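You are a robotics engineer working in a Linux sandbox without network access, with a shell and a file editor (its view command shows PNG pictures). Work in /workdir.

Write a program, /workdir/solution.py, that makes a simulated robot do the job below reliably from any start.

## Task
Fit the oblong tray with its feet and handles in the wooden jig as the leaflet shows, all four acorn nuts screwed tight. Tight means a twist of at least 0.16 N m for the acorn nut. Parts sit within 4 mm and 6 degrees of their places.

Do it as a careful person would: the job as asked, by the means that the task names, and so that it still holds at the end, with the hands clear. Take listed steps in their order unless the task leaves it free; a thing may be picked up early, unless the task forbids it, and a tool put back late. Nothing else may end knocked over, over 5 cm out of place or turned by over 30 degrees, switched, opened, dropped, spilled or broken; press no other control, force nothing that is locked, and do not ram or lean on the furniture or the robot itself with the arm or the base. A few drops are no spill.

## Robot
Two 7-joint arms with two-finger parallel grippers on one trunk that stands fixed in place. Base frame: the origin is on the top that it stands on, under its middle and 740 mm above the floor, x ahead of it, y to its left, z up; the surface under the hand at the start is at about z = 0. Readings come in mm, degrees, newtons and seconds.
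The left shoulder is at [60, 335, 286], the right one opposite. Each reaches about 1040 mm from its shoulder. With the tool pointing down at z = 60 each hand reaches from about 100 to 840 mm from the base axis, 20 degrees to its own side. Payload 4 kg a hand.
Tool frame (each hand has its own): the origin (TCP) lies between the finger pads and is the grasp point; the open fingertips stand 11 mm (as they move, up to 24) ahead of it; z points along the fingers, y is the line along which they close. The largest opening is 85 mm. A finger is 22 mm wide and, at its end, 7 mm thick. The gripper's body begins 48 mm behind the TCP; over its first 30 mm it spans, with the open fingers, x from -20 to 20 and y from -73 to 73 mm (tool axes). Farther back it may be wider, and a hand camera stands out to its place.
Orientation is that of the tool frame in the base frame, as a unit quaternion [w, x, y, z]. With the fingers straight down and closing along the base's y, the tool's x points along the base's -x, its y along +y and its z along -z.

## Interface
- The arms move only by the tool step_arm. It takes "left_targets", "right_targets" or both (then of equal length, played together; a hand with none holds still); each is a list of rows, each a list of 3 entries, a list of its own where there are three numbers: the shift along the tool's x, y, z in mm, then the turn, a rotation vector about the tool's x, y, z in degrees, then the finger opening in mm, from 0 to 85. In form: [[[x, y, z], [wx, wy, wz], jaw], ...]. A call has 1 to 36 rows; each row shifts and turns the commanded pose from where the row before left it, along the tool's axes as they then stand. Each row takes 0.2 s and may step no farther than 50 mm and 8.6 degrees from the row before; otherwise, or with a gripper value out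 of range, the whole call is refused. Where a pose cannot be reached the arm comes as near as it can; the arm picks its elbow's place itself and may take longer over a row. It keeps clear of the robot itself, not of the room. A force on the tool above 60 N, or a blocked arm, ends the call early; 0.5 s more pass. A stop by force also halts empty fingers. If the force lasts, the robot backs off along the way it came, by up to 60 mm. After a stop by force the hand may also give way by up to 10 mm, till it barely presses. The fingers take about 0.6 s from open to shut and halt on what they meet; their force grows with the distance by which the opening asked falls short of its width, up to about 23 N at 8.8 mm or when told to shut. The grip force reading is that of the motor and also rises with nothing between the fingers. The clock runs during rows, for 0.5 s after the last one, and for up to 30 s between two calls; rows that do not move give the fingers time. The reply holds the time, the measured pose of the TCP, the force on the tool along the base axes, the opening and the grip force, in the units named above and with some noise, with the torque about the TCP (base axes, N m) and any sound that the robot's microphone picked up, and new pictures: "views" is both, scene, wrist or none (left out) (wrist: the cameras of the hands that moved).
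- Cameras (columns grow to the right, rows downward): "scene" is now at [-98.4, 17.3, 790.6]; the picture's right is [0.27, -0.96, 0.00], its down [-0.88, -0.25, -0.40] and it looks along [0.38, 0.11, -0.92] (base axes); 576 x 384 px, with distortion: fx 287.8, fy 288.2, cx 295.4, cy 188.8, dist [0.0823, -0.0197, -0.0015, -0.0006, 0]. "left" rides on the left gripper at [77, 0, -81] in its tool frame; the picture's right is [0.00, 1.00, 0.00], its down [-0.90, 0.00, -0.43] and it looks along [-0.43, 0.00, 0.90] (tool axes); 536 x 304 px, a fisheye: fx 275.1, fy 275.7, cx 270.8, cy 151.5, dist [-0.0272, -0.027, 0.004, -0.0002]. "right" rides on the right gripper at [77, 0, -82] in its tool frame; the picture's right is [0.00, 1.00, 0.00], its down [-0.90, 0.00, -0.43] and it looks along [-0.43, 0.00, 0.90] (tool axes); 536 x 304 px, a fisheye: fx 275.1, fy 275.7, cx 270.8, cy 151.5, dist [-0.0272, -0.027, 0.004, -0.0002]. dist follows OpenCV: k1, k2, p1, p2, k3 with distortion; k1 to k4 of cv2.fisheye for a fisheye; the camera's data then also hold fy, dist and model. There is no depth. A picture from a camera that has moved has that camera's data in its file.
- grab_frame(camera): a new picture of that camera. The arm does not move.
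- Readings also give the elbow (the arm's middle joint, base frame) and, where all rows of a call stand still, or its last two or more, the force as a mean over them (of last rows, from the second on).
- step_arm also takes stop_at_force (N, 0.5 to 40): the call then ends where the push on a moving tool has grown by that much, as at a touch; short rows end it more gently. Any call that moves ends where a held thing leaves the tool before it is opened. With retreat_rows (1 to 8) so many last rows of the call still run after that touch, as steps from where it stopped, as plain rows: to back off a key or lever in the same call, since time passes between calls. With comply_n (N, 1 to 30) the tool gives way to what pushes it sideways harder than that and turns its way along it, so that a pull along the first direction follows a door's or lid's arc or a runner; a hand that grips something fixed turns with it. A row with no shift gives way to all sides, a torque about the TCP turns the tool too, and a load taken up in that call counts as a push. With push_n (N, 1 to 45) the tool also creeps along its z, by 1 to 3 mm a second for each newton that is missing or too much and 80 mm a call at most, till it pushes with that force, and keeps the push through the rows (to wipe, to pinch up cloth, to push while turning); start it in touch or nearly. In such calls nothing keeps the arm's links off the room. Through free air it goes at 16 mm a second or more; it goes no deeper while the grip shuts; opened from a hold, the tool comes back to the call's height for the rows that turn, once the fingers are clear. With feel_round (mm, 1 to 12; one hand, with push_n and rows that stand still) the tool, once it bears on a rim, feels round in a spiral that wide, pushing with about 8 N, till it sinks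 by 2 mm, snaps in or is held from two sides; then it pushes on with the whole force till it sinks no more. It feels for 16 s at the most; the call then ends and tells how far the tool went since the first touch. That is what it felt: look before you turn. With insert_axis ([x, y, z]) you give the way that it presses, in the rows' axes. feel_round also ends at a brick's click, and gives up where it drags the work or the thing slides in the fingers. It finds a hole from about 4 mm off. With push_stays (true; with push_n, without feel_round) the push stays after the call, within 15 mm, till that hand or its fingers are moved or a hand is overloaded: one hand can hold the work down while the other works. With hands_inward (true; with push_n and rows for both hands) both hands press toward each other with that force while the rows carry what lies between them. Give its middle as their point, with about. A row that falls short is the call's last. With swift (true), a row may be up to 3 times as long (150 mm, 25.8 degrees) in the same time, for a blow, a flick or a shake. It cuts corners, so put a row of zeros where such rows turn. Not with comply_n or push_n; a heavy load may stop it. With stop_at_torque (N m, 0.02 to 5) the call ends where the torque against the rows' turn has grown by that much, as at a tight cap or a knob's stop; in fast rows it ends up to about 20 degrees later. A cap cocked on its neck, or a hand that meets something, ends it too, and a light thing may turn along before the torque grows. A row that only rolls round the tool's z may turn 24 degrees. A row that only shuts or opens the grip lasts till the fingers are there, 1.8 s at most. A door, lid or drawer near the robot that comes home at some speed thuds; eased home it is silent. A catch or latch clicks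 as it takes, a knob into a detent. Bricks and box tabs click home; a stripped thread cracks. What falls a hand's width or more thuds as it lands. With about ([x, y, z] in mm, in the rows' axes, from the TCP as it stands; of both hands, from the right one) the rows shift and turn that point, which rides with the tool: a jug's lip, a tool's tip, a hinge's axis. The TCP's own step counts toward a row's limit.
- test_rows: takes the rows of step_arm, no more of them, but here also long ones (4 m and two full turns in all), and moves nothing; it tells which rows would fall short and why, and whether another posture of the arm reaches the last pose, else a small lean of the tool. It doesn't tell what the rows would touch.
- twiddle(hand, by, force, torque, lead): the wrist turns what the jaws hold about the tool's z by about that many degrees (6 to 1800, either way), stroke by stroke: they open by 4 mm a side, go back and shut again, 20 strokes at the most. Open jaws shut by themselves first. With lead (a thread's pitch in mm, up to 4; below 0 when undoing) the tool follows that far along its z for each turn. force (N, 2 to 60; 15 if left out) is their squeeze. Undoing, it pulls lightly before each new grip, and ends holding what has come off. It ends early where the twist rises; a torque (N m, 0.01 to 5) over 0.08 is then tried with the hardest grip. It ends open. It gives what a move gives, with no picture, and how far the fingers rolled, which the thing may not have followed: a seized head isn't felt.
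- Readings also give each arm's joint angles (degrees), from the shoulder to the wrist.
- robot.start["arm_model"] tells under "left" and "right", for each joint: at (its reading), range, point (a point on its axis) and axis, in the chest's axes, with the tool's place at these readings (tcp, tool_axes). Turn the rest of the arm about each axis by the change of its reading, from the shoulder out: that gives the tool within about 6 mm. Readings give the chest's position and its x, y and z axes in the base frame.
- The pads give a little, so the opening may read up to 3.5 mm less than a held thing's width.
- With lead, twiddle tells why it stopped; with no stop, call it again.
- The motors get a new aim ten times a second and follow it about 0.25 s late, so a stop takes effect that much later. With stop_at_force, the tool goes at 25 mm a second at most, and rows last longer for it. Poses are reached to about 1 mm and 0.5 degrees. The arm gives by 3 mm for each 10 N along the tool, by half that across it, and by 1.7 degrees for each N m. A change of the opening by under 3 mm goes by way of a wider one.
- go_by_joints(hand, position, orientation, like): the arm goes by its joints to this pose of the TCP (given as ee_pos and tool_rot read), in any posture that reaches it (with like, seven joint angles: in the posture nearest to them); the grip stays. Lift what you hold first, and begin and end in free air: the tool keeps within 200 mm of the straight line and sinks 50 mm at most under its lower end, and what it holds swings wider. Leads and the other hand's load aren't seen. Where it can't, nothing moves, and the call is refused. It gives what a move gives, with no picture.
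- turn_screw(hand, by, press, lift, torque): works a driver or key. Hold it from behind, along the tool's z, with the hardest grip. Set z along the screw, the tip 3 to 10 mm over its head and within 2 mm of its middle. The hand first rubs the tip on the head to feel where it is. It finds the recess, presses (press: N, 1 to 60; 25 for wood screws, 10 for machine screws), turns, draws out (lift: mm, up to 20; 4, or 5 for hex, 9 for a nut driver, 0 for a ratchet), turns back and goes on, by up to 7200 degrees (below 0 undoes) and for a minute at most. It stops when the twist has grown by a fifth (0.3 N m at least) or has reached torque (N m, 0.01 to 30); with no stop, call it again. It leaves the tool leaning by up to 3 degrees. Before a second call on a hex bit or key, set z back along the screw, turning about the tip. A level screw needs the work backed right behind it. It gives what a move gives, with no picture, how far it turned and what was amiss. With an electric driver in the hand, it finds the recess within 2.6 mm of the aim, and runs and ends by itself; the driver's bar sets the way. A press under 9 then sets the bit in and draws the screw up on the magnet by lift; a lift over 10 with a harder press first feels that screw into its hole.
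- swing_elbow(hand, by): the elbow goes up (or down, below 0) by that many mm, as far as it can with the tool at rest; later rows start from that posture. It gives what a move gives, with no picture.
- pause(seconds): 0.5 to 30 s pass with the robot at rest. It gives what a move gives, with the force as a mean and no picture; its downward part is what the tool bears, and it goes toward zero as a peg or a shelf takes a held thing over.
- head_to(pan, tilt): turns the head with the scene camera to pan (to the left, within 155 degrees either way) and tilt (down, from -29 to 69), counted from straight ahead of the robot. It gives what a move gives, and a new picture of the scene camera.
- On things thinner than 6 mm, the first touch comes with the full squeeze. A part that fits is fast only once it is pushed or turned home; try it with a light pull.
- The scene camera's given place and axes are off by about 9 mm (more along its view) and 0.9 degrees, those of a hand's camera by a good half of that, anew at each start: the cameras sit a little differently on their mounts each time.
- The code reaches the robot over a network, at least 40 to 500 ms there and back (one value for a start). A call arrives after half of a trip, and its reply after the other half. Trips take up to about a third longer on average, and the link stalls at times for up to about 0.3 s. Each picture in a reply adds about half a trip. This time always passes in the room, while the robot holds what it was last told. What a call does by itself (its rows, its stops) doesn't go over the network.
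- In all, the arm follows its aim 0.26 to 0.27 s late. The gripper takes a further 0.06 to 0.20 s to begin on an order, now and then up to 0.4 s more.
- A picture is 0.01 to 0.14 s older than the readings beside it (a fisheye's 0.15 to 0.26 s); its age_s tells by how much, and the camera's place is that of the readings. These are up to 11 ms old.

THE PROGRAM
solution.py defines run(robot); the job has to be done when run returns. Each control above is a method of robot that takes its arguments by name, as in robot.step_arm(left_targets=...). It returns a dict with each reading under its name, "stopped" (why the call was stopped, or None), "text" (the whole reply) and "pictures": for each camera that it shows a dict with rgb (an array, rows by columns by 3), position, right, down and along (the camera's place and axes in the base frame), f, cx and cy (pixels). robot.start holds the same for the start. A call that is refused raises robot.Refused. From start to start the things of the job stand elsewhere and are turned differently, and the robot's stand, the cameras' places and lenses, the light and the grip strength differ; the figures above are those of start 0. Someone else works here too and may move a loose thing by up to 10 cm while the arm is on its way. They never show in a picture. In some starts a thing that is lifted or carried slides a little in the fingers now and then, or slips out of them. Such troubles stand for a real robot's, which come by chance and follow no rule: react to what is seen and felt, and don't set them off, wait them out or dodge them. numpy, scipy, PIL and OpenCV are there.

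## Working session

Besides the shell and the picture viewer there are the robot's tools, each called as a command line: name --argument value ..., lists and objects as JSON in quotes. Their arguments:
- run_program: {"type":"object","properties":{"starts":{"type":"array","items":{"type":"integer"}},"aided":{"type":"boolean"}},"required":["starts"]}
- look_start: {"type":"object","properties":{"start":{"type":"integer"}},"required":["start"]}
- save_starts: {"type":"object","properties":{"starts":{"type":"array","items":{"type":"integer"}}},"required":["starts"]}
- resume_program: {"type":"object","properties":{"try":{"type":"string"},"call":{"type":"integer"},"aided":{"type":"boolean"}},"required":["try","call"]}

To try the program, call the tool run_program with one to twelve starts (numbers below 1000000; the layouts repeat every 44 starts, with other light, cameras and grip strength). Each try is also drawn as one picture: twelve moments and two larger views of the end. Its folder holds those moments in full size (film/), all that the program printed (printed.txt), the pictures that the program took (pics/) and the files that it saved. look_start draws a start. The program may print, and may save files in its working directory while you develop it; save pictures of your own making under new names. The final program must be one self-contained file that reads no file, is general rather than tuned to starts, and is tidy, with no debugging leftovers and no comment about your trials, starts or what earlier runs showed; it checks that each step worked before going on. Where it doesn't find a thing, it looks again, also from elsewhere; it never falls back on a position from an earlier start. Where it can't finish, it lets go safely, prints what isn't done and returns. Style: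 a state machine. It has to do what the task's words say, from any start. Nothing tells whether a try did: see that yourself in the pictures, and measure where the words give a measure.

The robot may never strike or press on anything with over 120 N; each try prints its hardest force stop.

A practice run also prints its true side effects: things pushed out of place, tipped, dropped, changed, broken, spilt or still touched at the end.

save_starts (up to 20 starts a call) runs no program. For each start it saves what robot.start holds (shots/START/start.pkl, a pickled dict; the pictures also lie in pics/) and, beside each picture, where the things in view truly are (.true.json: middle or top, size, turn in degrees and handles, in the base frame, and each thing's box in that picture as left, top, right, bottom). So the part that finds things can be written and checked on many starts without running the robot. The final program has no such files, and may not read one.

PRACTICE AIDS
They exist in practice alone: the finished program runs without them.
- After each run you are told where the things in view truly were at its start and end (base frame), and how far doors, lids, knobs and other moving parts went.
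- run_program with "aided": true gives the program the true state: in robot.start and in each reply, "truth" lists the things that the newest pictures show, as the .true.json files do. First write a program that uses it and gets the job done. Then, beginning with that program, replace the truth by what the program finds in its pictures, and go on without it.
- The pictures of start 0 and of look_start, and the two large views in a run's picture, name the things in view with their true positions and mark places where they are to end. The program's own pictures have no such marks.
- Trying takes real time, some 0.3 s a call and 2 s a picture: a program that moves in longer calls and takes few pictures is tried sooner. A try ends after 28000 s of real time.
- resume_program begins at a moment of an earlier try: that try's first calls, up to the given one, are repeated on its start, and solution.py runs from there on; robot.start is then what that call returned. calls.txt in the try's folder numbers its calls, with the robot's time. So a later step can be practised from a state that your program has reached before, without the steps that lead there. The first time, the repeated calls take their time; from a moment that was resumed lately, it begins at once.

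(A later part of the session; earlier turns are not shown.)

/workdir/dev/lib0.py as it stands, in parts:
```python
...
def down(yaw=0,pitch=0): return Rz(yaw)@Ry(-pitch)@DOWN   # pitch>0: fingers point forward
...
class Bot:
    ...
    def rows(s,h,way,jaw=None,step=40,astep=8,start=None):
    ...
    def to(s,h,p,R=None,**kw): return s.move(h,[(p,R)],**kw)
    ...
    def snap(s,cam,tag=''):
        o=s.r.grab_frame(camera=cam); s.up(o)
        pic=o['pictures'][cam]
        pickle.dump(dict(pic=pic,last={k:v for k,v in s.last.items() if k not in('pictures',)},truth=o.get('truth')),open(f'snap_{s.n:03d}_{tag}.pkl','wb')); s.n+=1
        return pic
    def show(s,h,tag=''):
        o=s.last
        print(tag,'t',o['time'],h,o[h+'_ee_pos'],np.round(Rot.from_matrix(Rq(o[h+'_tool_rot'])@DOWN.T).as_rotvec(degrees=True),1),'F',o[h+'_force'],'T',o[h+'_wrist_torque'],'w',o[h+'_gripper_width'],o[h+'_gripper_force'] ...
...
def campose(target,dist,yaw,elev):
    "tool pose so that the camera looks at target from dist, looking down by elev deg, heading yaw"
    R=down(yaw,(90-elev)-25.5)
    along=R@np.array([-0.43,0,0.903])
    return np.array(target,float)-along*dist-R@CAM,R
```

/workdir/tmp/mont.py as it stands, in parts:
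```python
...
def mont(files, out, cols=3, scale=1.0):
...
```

View /workdir/tmp/m.png

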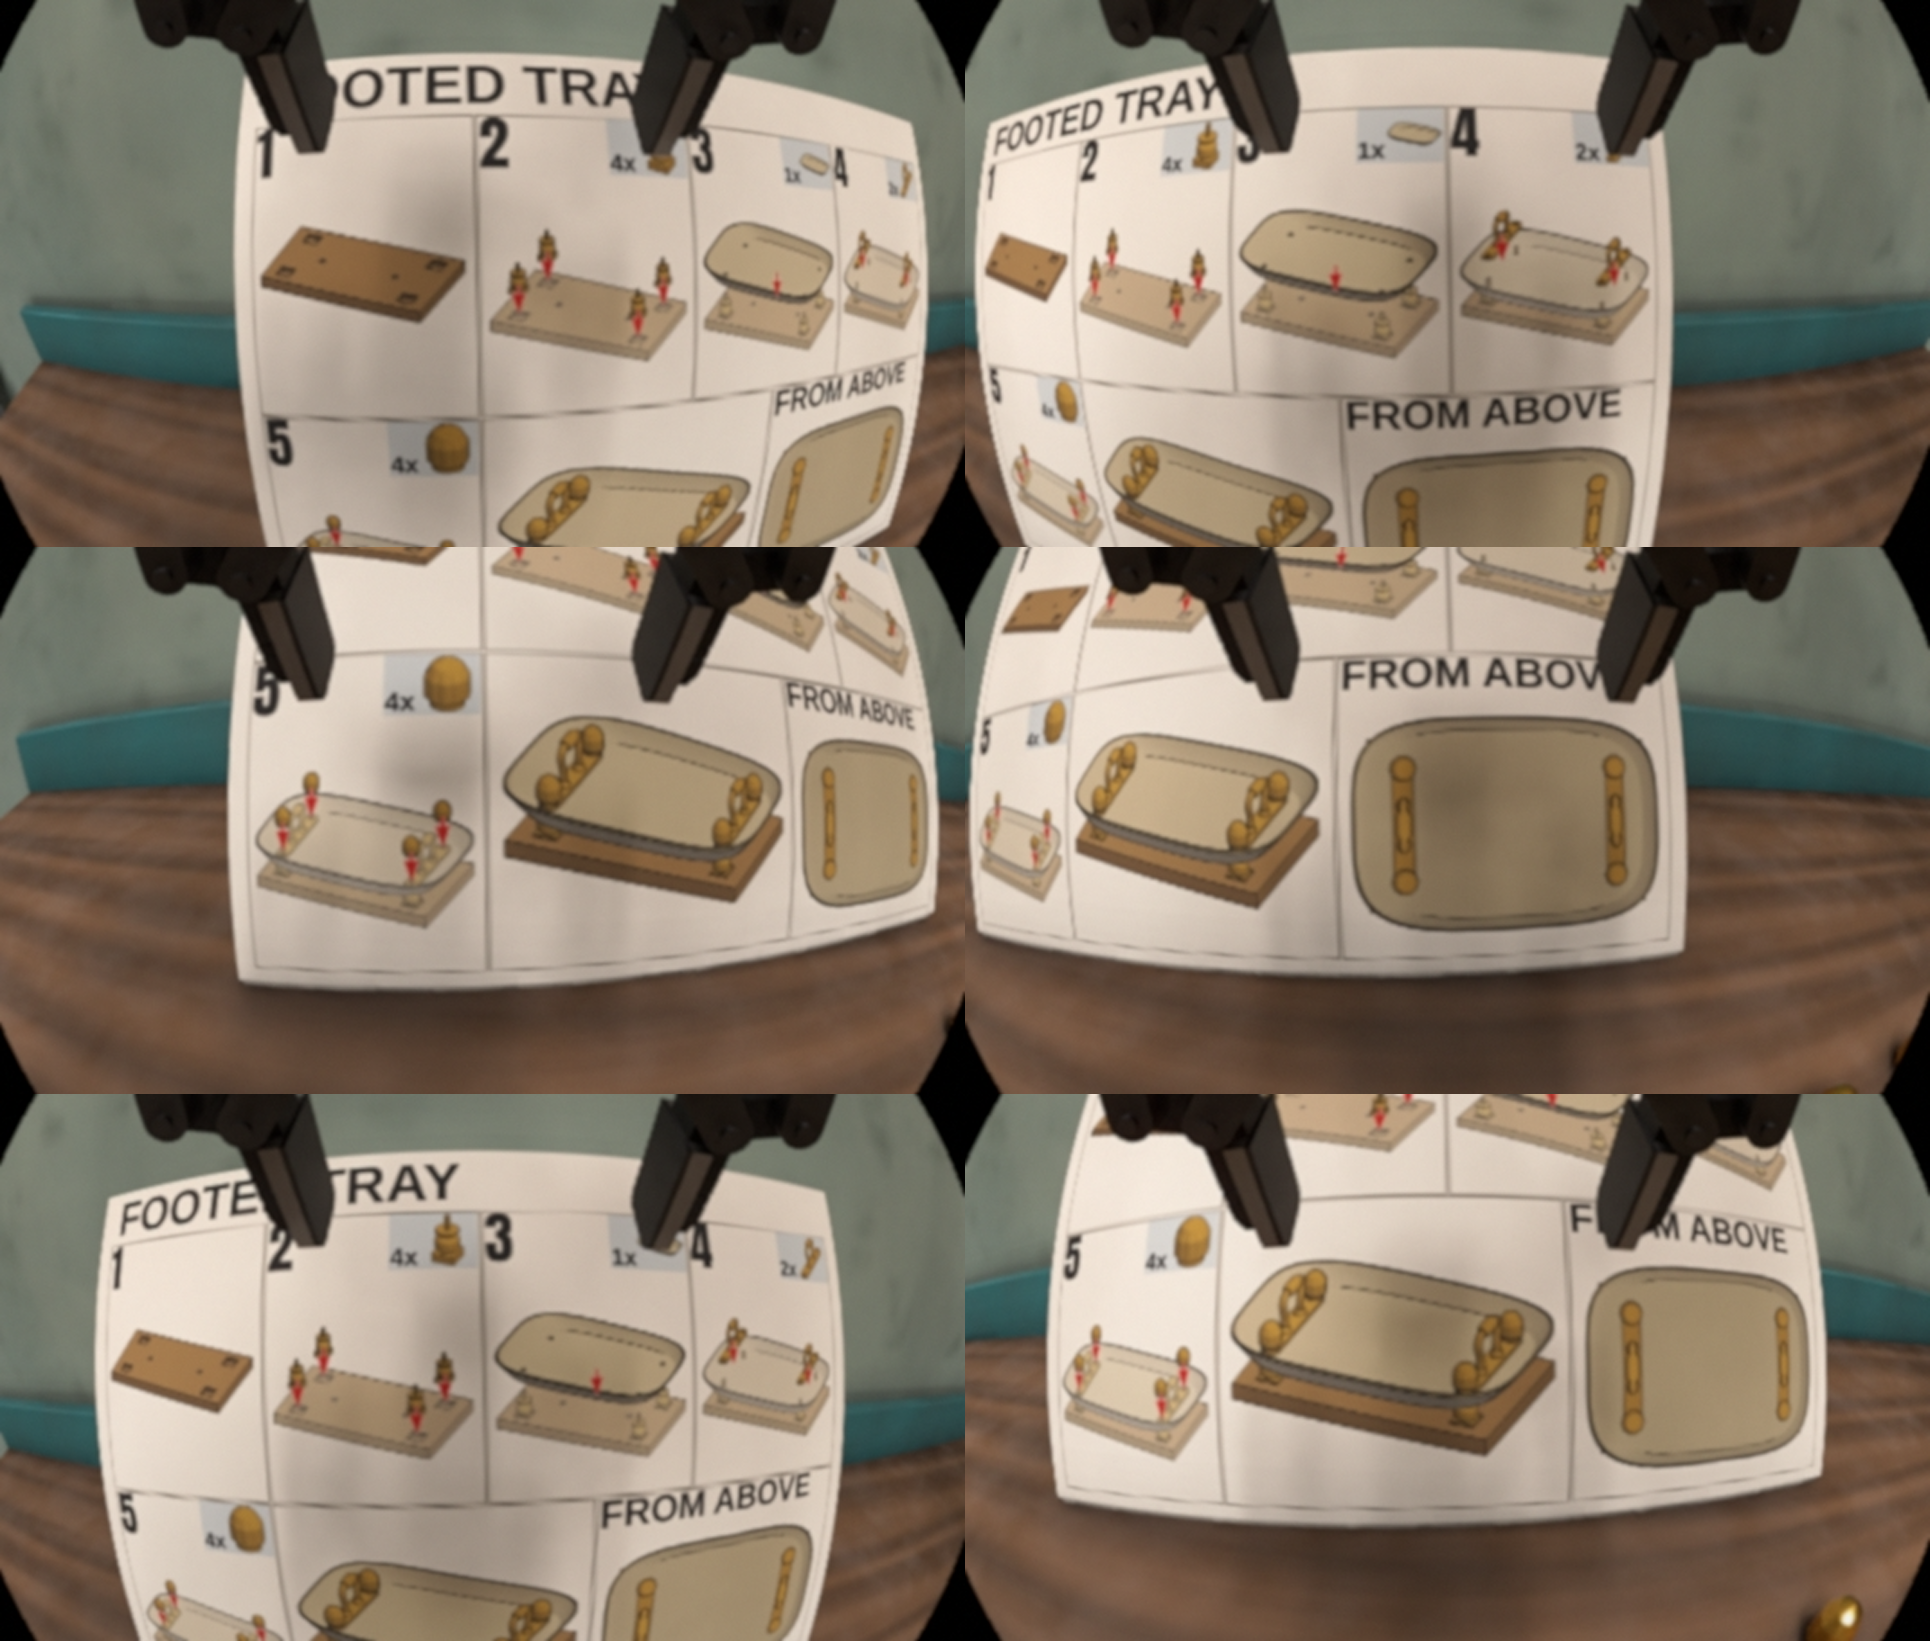

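View /workdir/tmp/m2.png

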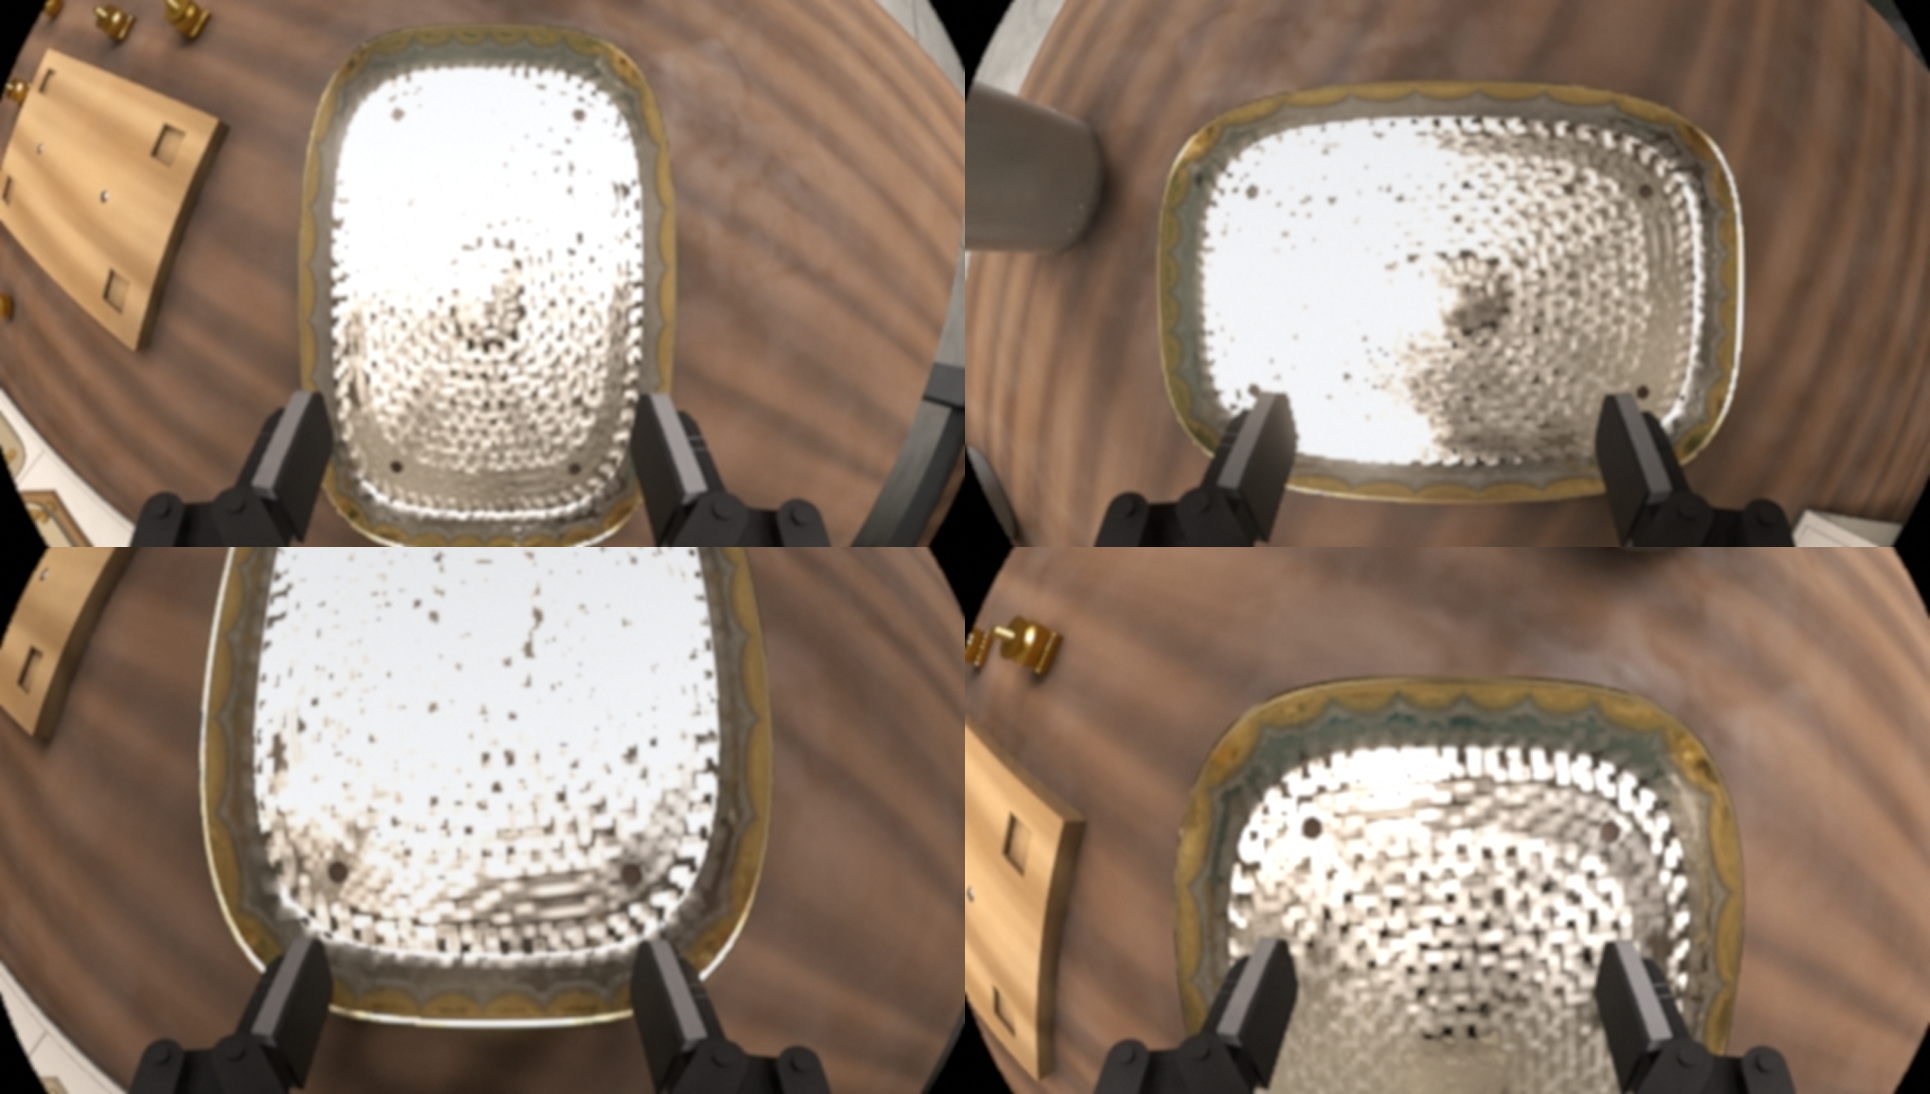

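View /workdir/tmp/m3.png

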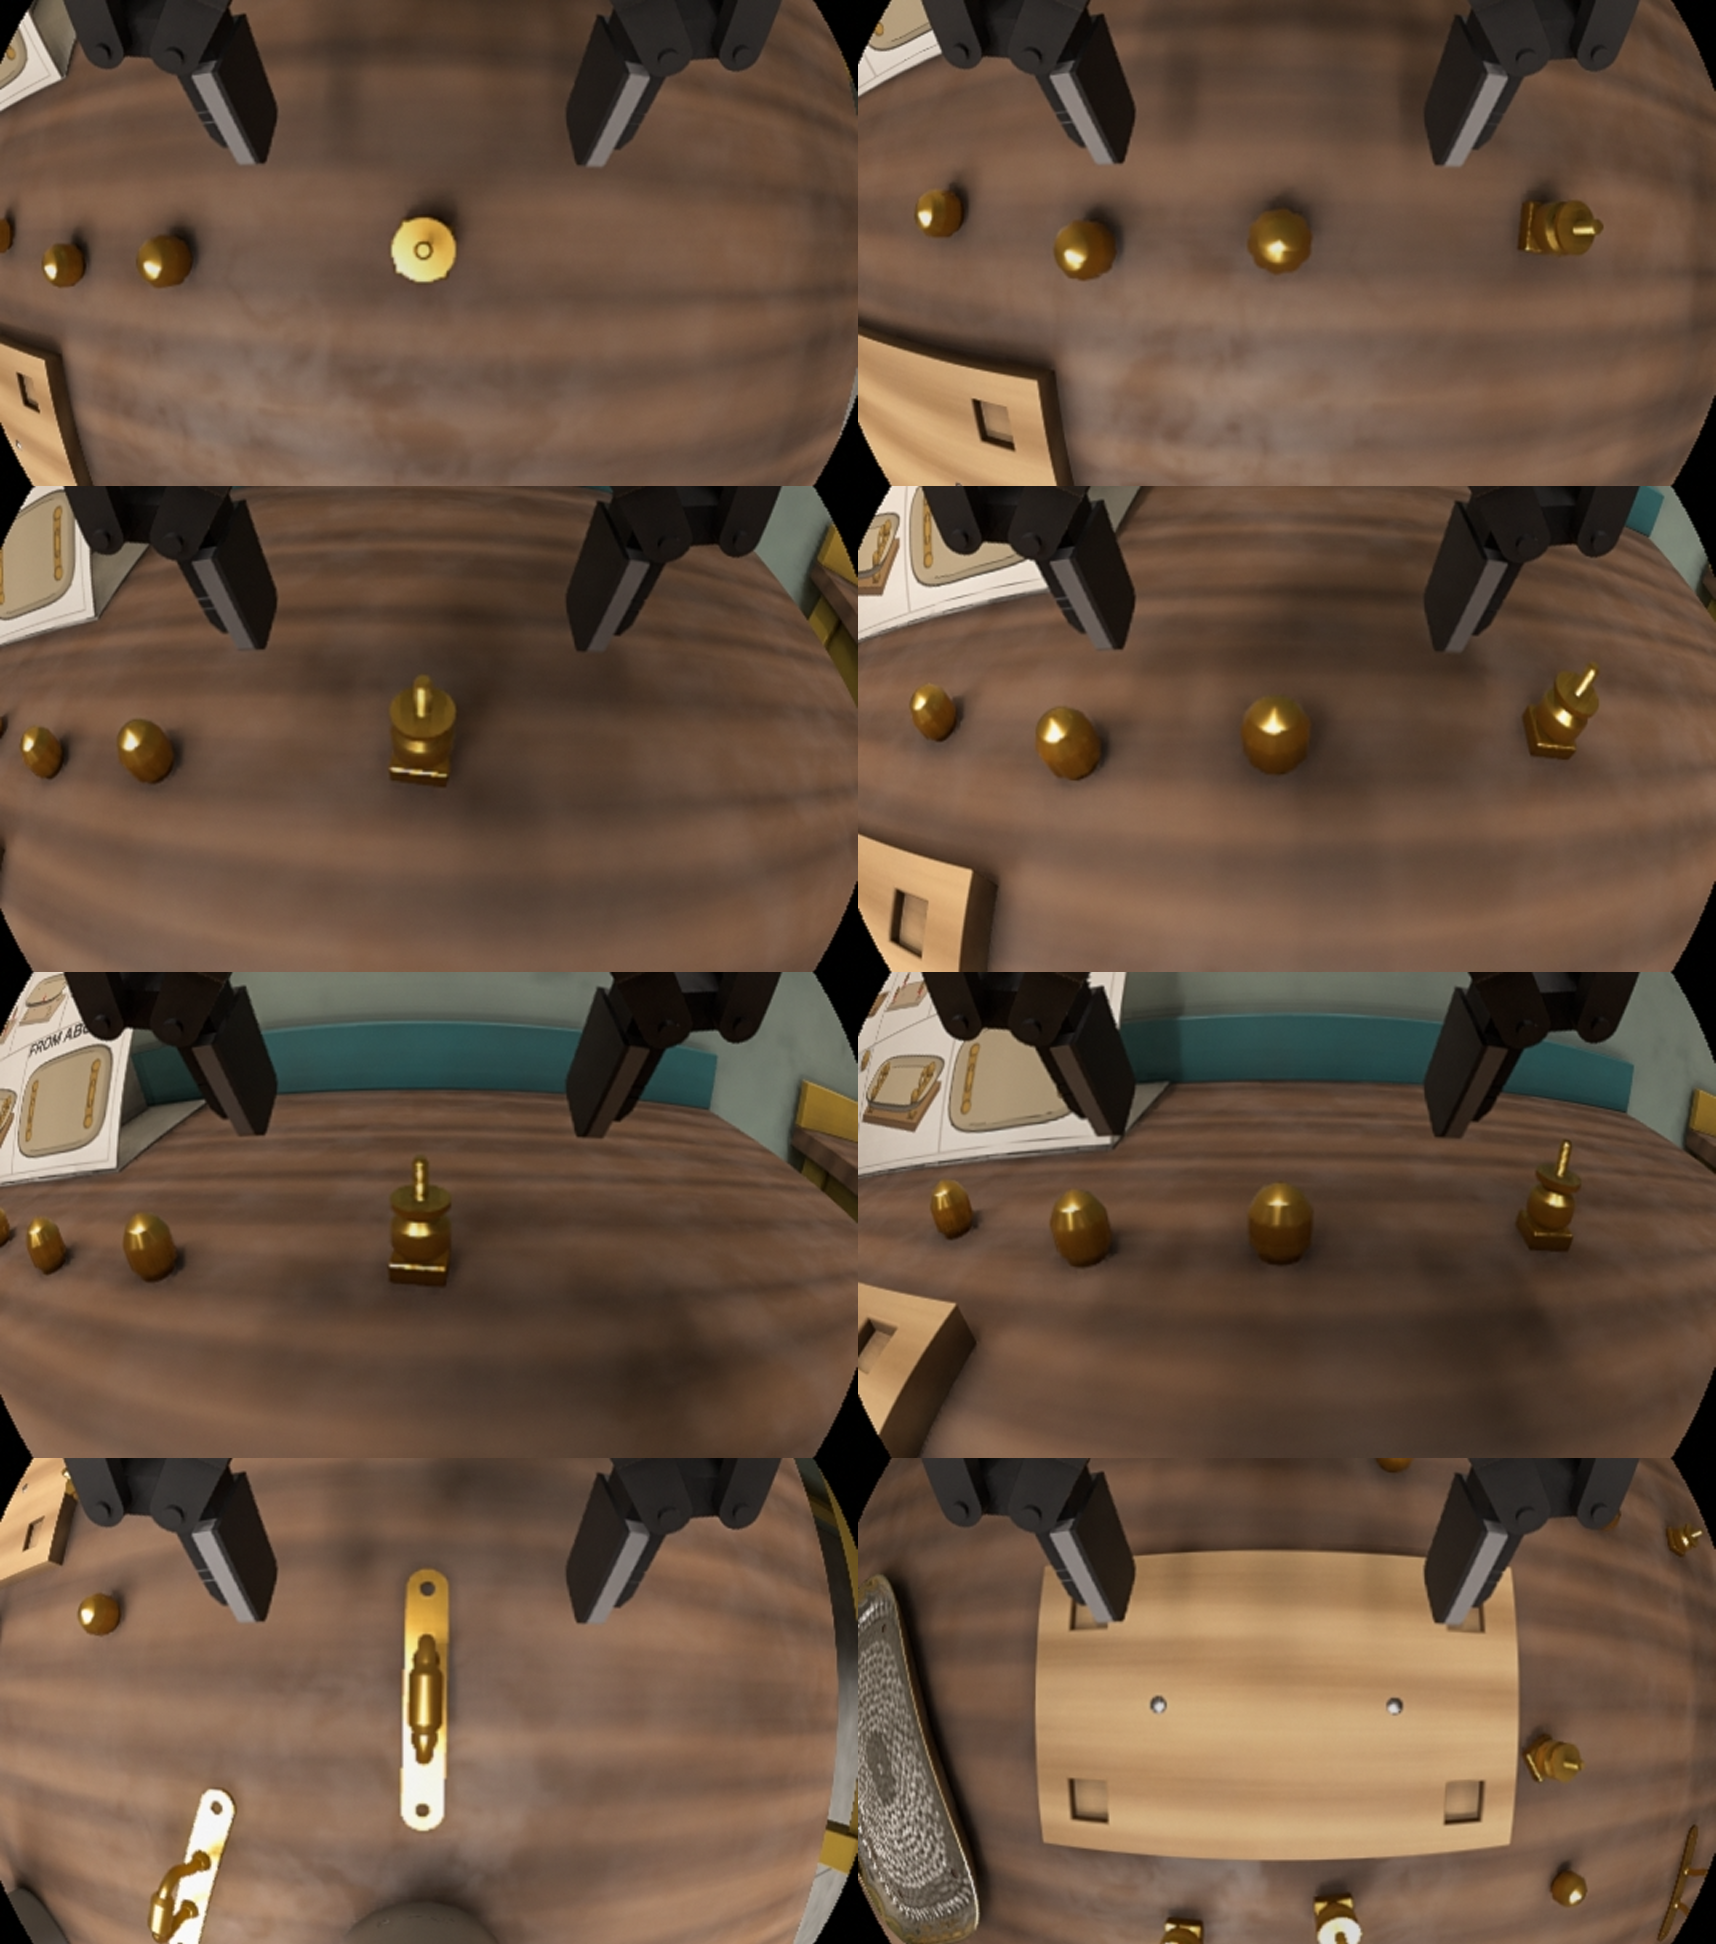

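```bash
cd /workdir; cat > dev/cam0.py <<'E'
import numpy as np, cv2, pickle, glob
from scipy.spatial.transform import Rotation as Rot
class Cam:
    def __init__(s,pic,corr=None):
        s.pic=pic; s.rgb=pic['rgb']; s.p=np.array(pic['position'],float)
        R=np.array([pic['right'],pic['down'],pic['along']],float).T
        u,_,v=np.linalg.svd(R); s.R=u@v
        s.f=np.array([pic['f'],pic['fy']]); s.c=np.array([pic['cx'],pic['cy']]); s.k=np.array(pic['dist'],float); s.fish=pic['model']=='fisheye'
        if corr is not None:
            s.p=s.p+s.R@corr[:3]; s.R=s.R@Rot.from_rotvec(np.radians(corr[3:6])).as_matrix()
            if len(corr)>6: s.f=s.f*(1+corr[6]/100); 
            if len(corr)>7: s.c=s.c+corr[7:9]
    def proj(s,P):
        Q=(np.asarray(P,float)-s.p)@s.R
        if s.fish:
            r=np.hypot(Q[...,0],Q[...,1])+1e-9; t=np.arctan2(r,Q[...,2]); t2=t*t; k=s.k
            d=t*(1+t2*(k[0]+t2*(k[1]+t2*(k[2]+t2*k[3]))))
            return Q[...,:2]*(d/r)[...,None]*s.f+s.c
        x=Q[...,0]/Q[...,2];y=Q[...,1]/Q[...,2];r2=x*x+y*y;k=s.k
        g=1+r2*(k[0]+r2*(k[1]+r2*k[4]))
        return np.stack([x*g+2*k[2]*x*y+k[3]*(r2+2*x*x),y*g+k[2]*(r2+2*y*y)+2*k[3]*x*y],-1)*s.f+s.c
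    def ray(s,uv):
        m=(np.asarray(uv,float)-s.c)/s.f; d=np.linalg.norm(m,axis=-1)+1e-12; t=d.copy(); k=s.k
        for _ in range(12):
            t2=t*t; t=d/(1+t2*(k[0]+t2*(k[1]+t2*(k[2]+t2*k[3]))))
        return np.concatenate([m*(np.sin(t)/d)[...,None],np.cos(t)[...,None]],-1)@s.R.T
    def hit(s,uv,z):
        r=s.ray(uv); return s.p+r*((z-s.p[2])/r[...,2])[...,None]
    def rect(s,c,yaw,z,size,res):
        a=np.radians(yaw); u=np.arange(-size[0]/2,size[0]/2+1e-6,res); v=np.arange(size[1]/2,-size[1]/2-1e-6,-res)
        U,V=np.meshgrid(u,v); P=np.stack([c[0]+U*np.cos(a)-V*np.sin(a),c[1]+U*np.sin(a)+V*np.cos(a),0*U+z],-1)
        m=s.proj(P).astype(np.float32); return cv2.remap(s.rgb,m[...,0],m[...,1],cv2.INTER_CUBIC)
def load(run,n):
    return pickle.load(open(glob.glob(f'runs/{run}*/snap_{n:03d}_*')[0],'rb'))
def grid(im,res,step=10):
    im=im.copy(); h,w=im.shape[:2]
    for i in np.arange(-30,31)*step:
        x=int(round((w-1)/2+i/res)); y=int(round((h-1)/2+i/res)); L=14 if i%50==0 else 6
        cv2.line(im,(x,0),(x,L),(0,255,0)); cv2.line(im,(0,y),(L,y),(0,255,0))
    return im
E
cat > dev/e2.py <<'E'
def run(robot):
    b=Bot(robot)
    J=np.array([388,45,15.])
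    b.to('right',[400,-330,280],down(0))
    for h,yaws in(('left',(-120,-90,-45,0,45,90)),('right',(-90,-45,0,45,90,120))):
        b.to(h,[400,45,250],down(yaws[0]*0.5))
        for yaw in yaws:
            for el,d in((64.5,230),(88,260)):
                p,R=campose(J,d,yaw,el); o=b.to(h,p,R); b.show(h); b.snap(h,'jig'+h)
                print('   ',o[h+'_joint angles'],o.get(h+" joints allow a turn about the tool's z of"))
        b.to(h,[400,45,250],down(0))
        if h=='left':
            T=np.array([326,377,10.])
            for yaw,el,d in((25,64.5,260),(-20,64.5,260),(-65,64.5,240),(-65,40,240),(25,40,260),(70,64.5,240),(115,64.5,240)):
                p,R=campose(T,d,yaw,el); o=b.to(h,p,R); b.show(h); b.snap(h,'tray')
            b.to(h,[400,330,280],down(0))
            print(robot.test_rows(left_targets=b.rows('left',[([900,200,60],down(0))],step=100)))
    h='right'
    for t,tag in(([526,-305,20],'foot'),([520,-188,15],'nut'),([208,-333,20],'handle')):
        for yaw,el,d in((0,64.5,150),(60,64.5,150),(90,45,150),(120,64.5,150),(90,25,150)):
            p,R=campose(t,d,yaw,el); p[2]=max(p[2],70); o=b.to(h,p,R); b.show(h); b.snap(h,tag)
        b.to(h,[400,-250,200],down(0))
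E
cat dev/lib0.py dev/e2.py > solution.py
```

```text
(no output)
```

run_program --starts '[0]'

```text
start 0: the program ran to its end; ended at 112 s after 102 calls; force stops 0; side effects: none; picture: runs/004_start0/film.png
truly, at the start (base frame, mm): tray foot middle [242.0, 104.0, 24.0], turned -92.0 degrees; tray foot middle [261.0, 17.0, 24.0], turned 95.0 degrees; tray foot middle [348.0, -113.0, 24.0], turned -56.0 degrees; tray foot middle [526.0, -305.0, 24.0], turned 172.0 degrees; oblong tray middle [326.0, 377.0, 12.0], turned 25.0 degrees; tray handle middle [105.0, -205.0, 25.0], turned -114.0 degrees; tray handle middle [208.0, -333.0, 25.0], turned 89.0 degrees; acorn nut middle [520.0, -188.0, 15.0], turned -7.0 degrees; acorn nut middle [257.0, -146.0, 15.0], turned 94.0 degrees; acorn nut middle [532.0, -20.0, 15.0], turned -94.0 degrees; acorn nut middle [516.0, -109.0, 15.0], turned -133.0 degrees; leaflet middle [717.0, 136.0, 133.0], turned -88.0 degrees
truly, at the end (base frame, mm): tray foot middle [242.0, 104.0, 24.0], turned -92.0 degrees; tray foot middle [261.0, 17.0, 24.0], turned 95.0 degrees; tray foot middle [348.0, -113.0, 24.0], turned -56.0 degrees; tray foot middle [526.0, -305.0, 24.0], turned 172.0 degrees; oblong tray middle [326.0, 377.0, 12.0], turned 25.0 degrees; tray handle middle [105.0, -205.0, 25.0], turned -114.0 degrees; tray handle middle [208.0, -333.0, 25.0], turned 89.0 degrees; acorn nut middle [520.0, -188.0, 15.0], turned -7.0 degrees; acorn nut middle [257.0, -146.0, 15.0], turned 94.0 degrees; acorn nut middle [532.0, -20.0, 15.0], turned -94.0 degrees; acorn nut middle [516.0, -109.0, 15.0], turned -133.0 degrees; leaflet middle [717.0, 136.0, 133.0], turned -88.0 degrees
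 169.5] [-9.  22.6 44.1] F [-0.3, 0.0, -0.9] T [-0.04, 0.01, 0.04] w 85.2 0.0 None
    [29.6, 67.7, -66.5, 46.9, 46.6, 110.3, 151.3] [360.0, -30.0]
 t 70.7 right [387.9, 22.8, 140.7] [-0.8 -0.1 90.4] F [0.2, -0.2, 0.9] T [0.01, 0.03, -0.03] w 85.2 0.2 None
    [8.9, 61.3, -81.1, 92.1, 61.8, 81.6, 173.9] [360.0, -10.0]
 t 72.4 right [389.5, 65.7, 164.6] [-15.2  16.   88.6] F [0.2, -1.0, 0.8] T [-0.01, -0.01, -0.04] w 85.2 0.1 None
    [30.0, 74.0, -90.4, 62.7, 73.9, 117.5, 175.3] [360.0, 0.0]
 t 73.6 right [388.7, 61.9, 161.9] [-14.   14.   91.9] F [0.3, -0.1, -0.1] T [0.05, 0.04, 0.06] w 85.2 0.1 None
    [28.0, 75.6, -94.7, 67.1, 76.5, 117.5, 175.3] [360.0, 0.0]
 t 74.7 right [386.6, 61.3, 161.8] [-14.2  14.   92.3] F [0.2, -0.4, 0.4] T [-0.02, -0.03, -0.01] w 85.2 0.1 None
    [28.0, 75.5, -94.7, 67.6, 76.3, 117.4, 175.3] [360.0, 0.0]
 t 81.1 right [540.1, -305.5, 73.9] [ 0.2  0.1 -0.2] F [-0.7, -1.1, -1.3] T [0.1, -0.01, 0.03] w 85.2 0.0 None
 t 84.0 right [530.0, -294.7, 75.3] [ 0.  -0.1 60.1] F [-0.4, -0.2, -0.2] T [-0.04, -0.06, 0.03] w 85.2 0.0 None
 t 85.3 right [529.5, -294.5, 75.3] [ 0.4 -0.4 61.2] F [-0.1, 0.4, 0.8] T [0.01, 0.01, -0.01] w 85.2 0.0 None
 t 86.5 right [529.3, -294.5, 75.2] [ 0.2 -0.4 61.2] F [0.0, -0.4, 0.2] T [-0.02, 0.02, 0.01] w 85.2 0.1 None
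 t 87.6 right [528.7, -296.2, 74.4] [ 0.5 -0.5 61.2] F [-0.1, 0.4, 0.6] T [0.04, -0.01, 0.01] w 85.2 0.0 None
 t 92.2 right [531.1, -189.6, 69.6] [0.1 0.  0. ] F [0.0, 0.1, -0.3] T [0.0, -0.01, 0.02] w 85.2 0.0 None
 t 94.7 right [526.9, -176.0, 69.9] [ 0.  -0.1 59.9] F [0.3, -0.4, -0.6] T [0.0, 0.01, 0.01] w 85.2 0.0 None
 t 96.6 right [523.6, -182.6, 69.5] [ 5.3 -5.3 70.8] F [0.3, 0.1, 0.5] T [-0.02, 0.02, -0.03] w 85.2 0.1 None
 t 97.8 right [523.8, -182.7, 69.7] [ 5.1 -5.3 70.8] F [-0.6, 0.1, 0.3] T [-0.01, 0.02, -0.02] w 85.2 0.1 None
 t 98.9 right [523.7, -182.6, 69.6] [ 5.1 -5.3 70.8] F [0.0, -0.5, -0.3] T [0.02, 0.01, 0.04] w 85.2 0.1 None
 t 104.9 right [259.0, -317.1, 100.3] [0.  0.1 0.1] F [-0.8, 0.1, -0.3] T [0.01, -0.03, 0.01] w 85.2 0.1 None
 t 106.1 right [258.0, -317.0, 99.1] [0.  0.6 3.8] F [-0.7, -0.2, 0.9] T [-0.02, 0.01, -0.02] w 85.2 0.1 None
 t 107.2 right [257.8, -317.2, 99.1] [0.3 0.3 4.9] F [0.8, 0.1, 0.3] T [-0.01, -0.04, 0.02] w 85.2 0.0 None
 t 108.6 right [255.7, -317.9, 99.0] [ 0.1  0.8 12.7] F [-0.9, 0.2, 0.8] T [-0.04, -0.02, 0.0] w 85.2 0.1 None
 t 109.7 right [256.6, -317.7, 99.2] [ 0.7  0.3 13.6] F [-0.2, 0.3, 0.3] T [0.02, -0.02, -0.02] w 85.2 0.1 None
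```

```bash
cd /workdir; head -62 runs/004_start0/printed.txt | cut -c1-700 | sed 's/ F \[.*w 85.2//'
```

```text
 t 5.6 left [398.0, 58.9, 172.9] [  -0.    -0.5 -102. ] 0.0 None
    [2.8, 84.6, -119.3, 99.8, 78.9, 117.3, 175.3] [0.0, -360.0]
 t 6.8 left [396.0, 57.1, 173.2] [   1.1    0.5 -102.5] 0.0 None
    [3.8, 84.0, -118.4, 99.3, 78.6, 117.8, 175.3] [0.0, -360.0]
 t 8.1 left [387.2, 67.0, 141.5] [  0.5  -0.1 -90.2] 0.1 None
    [-1.1, 81.3, -109.8, 104.6, 76.4, 106.8, 163.2] [10.0, -360.0]
 t 9.7 left [386.7, 15.4, 169.2] [ 18.1  18.4 -88.9] 0.0 None
    [20.3, 69.6, -87.1, 77.4, 66.0, 114.7, 171.9] [0.0, -360.0]
 t 12.0 left [373.6, 61.4, 141.8] [  0.1  -0.2 -44.7] 0.0 None
    [-4.2, 61.9, -89.2, 105.7, 63.2, 82.1, 125.1] [60.0, -360.0]
 t 13.6 left [409.7, 23.5, 168.1] [  8.9  22.6 -44.4] 0.2 None
    [14.2, 67.5, -78.2, 66.6, 51.1, 108.3, 144.9] [30.0, -360.0]
 t 16.0 left [365.3, 45.0, 141.1] [ 0.2 -0.6 -0.2] 0.2 None
    [0.0, 51.2, -75.9, 105.1, 54.2, 70.0, 86.5] [100.0, -360.0]
 t 17.7 left [418.5, 46.7, 168.8] [-0.2 23.9 -0.1] 0.1 None
    [-0.5, 65.1, -77.6, 74.1, 40.1, 94.0, 110.3] [80.0, -360.0]
 t 20.0 left [371.1, 28.4, 141.9] [ 0.2 -0.4 45.3] 0.1 None
    [5.9, 44.8, -63.7, 101.7, 45.2, 63.7, 49.3] [150.0, -330.0]
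 t 21.6 left [410.6, 64.7, 168.6] [-9.6 22.5 44.1] 0.0 None
    [-16.9, 56.7, -76.0, 93.9, 33.2, 67.7, 74.0] [130.0, -310.0]
 t 23.9 left [387.0, 24.1, 141.6] [ 0.5 -0.3 90. ] 0.0 None
    [11.4, 40.1, -50.9, 98.7, 35.7, 59.3, 15.0] [190.0, -280.0]
 t 25.5 left [388.3, 73.3, 169.0] [-18.7  18.6  88.4] 0.1 None
    [-24.4, 38.1, -69.0, 116.2, 28.0, 35.9, 34.0] [180.0, -280.0]
 t 31.3 left [292.7, 363.2, 163.5] [ 0.  -0.1 25.1] 0.0 None
 t 33.5 left [294.8, 387.9, 164.2] [ -0.2   0.2 -20. ] 0.1 None
 t 35.6 left [314.3, 400.9, 145.7] [  0.2  -0.2 -64.9] 0.0 None
 t 37.2 left [299.7, 432.2, 130.3] [ -9.3 -14.6 -64.3] 0.0 None
 t 39.5 left [282.6, 404.4, 130.8] [ -4.8 -17.9 -38.2] 0.1 None
 t 43.7 left [316.5, 353.0, 146.1] [ 0.  -0.2 69.8] 0.1 None
 t 45.9 left [336.9, 352.9, 144.3] [0.000e+00 1.000e-01 1.151e+02] 0.0 None
{'stopped': None, 'text': 'left hand would fall short: row 5, 6 (row 5: joint 4 at its end (1 is at the shoulder); short by 45.0 mm and 0.0 degrees; no clear posture reaches the last pose from here)', 'left hand would fall short': 'row 5, 6 (row 5: joint 4 at its end (1 is at the shoulder); short by 45.0 mm and 0.0 degrees; no clear posture reaches the last pose from here)', 'pictures': {}}
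 t 54.7 right [388.7, 68.0, 140.6] [  0.3   0.3 -89.8] 0.0 None
    [27.5, 43.5, -40.0, 85.4, 29.9, 61.9, 16.3] [260.0, -180.0]
 t 56.3 right [387.7, 16.2, 171.4] [ 18.5  18.  -88.4] 0.0 None
    [-3.2, 35.3, -55.6, 108.7, 21.4, 33.9, 31.5] [270.0, -190.0]
 t 58.6 right [373.9, 58.9, 140.3] [  0.    0.1 -45.2] 0.1 None
    [21.7, 46.3, -52.2, 88.5, 39.0, 64.8, 52.4] [310.0, -140.0]
 t 60.2 right [407.5, 25.4, 169.6] [  9.5  22.2 -44.3] 0.0 None
    [-1.6, 53.6, -65.5, 85.9, 26.4, 64.5, 73.8] [300.0, -130.0]
 t 62.5 right [368.0, 44.0, 141.5] [ 0.   0.5 -0.1] 0.1 None
    [15.7, 50.6, -63.9, 91.3, 47.4, 69.4, 90.7] [360.0, -100.0]
 t 64.1 right [416.1, 45.5, 170.2] [-0.3 23.4  0.1] 0.1 None
    [14.6, 63.8, -66.7, 60.4, 34.3, 94.1, 112.3] [330.0, -70.0]
 t 66.4 right [373.6, 30.2, 140.5] [ 0.1 -0.5 44.9] 0.0 None
    [11.0, 55.6, -73.6, 93.4, 55.6, 74.4, 130.3] [360.0, -50.0]
 t 68.1 right [407.8, 65.5, 169.5] [-9.  22.6 44.1] 0.0 None
    [29.6, 67.7, -66.5, 46.9, 46.6, 110.3, 151.3] [360.0, -30.0]
 t 70.7 right [387.9, 22.8, 140.7] [-0.8 -0.1 90.4] 0.2 None
    [8.9, 61.3, -81.1, 92.1, 61.8, 81.6, 173.9] [360.0, -10.0]
 t 72.4 right [389.5, 65.7, 164.6] [-15.2  16.   88.6] 0.1 None
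    [30.0, 74.0, -90.4, 62.7, 73.9, 117.5, 175.3] [360.0, 0.0]
 t 73.6 right [388.7, 61.9, 161.9] [-14.   14.   91.9] 0.1 None
    [28.0, 75.6, -94.7, 67.1, 76.5, 117.5, 175.3] [360.0, 0.0]
 t 74.7 right [386.6, 61.3, 161.8] [-14.2  14.   92.3] 0.1 None
    [28.0, 75.5, -94.7, 67.6, 76.3, 117.4, 175.3] [360.0, 0.0]
 t 81.1 right [540.1, -305.5, 73.9] [ 0.2  0.1 -0.2] 0.0 None
 t 84.0 right [530.0, -294.7, 75.3] [ 0.  -0.1 60.1] 0.0 None
 t 85.3 right [529.5, -294.5, 75.3] [ 0.4 -0.4 61.2] 0.0 None
 t 86.5 right [529.3, -294.5, 75.2] [ 0.2 -0.4 61.2] 0.1 None
 t 87.6 right [528.7, -296.2, 74.4] [ 0.5 -0.5 61.2] 0.0 None
 t 92.2 right [531.1, -189.6, 69.6] [0.1 0.  0. ] 0.0 None
```

```bash
cd /workdir; ls runs/004_start0/*.pkl | xargs -n1 basename | tr '\n' ' '; cat > tmp/r1.py <<'E'
import sys; sys.path[:0]=['dev','tmp']
from cam0 import *; from mont import mont
ims=[grid(Cam(load('004',n)['pic']).rect((388,45),92,16,(300,190),0.33),0.33)[...,::-1] for n in (6,7,10,23)]
mont(ims,'tmp/m.png',2,1)
E
python3 tmp/r1.py
```

```text
snap_000_jigleft.pkl snap_001_jigleft.pkl snap_002_jigleft.pkl snap_003_jigleft.pkl snap_004_jigleft.pkl snap_005_jigleft.pkl snap_006_jigleft.pkl snap_007_jigleft.pkl snap_008_jigleft.pkl snap_009_jigleft.pkl snap_010_jigleft.pkl snap_011_jigleft.pkl snap_012_tray.pkl snap_013_tray.pkl snap_014_tray.pkl snap_015_tray.pkl snap_016_tray.pkl snap_017_tray.pkl snap_018_tray.pkl snap_019_jigright.pkl snap_020_jigright.pkl snap_021_jigright.pkl snap_022_jigright.pkl snap_023_jigright.pkl snap_024_jigright.pkl snap_025_jigright.pkl snap_026_jigright.pkl snap_027_jigright.pkl snap_028_jigright.pkl snap_029_jigright.pkl snap_030_jigright.pkl snap_031_foot.pkl snap_032_foot.pkl snap_033_foot.pkl snap_034_foot.pkl snap_035_foot.pkl snap_036_nut.pkl snap_037_nut.pkl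 snap_038_nut.pkl snap_039_nut.pkl snap_040_nut.pkl snap_041_handle.pkl snap_042_handle.pkl snap_043_handle.pkl snap_044_handle.pkl snap_045_handle.pkl 
```

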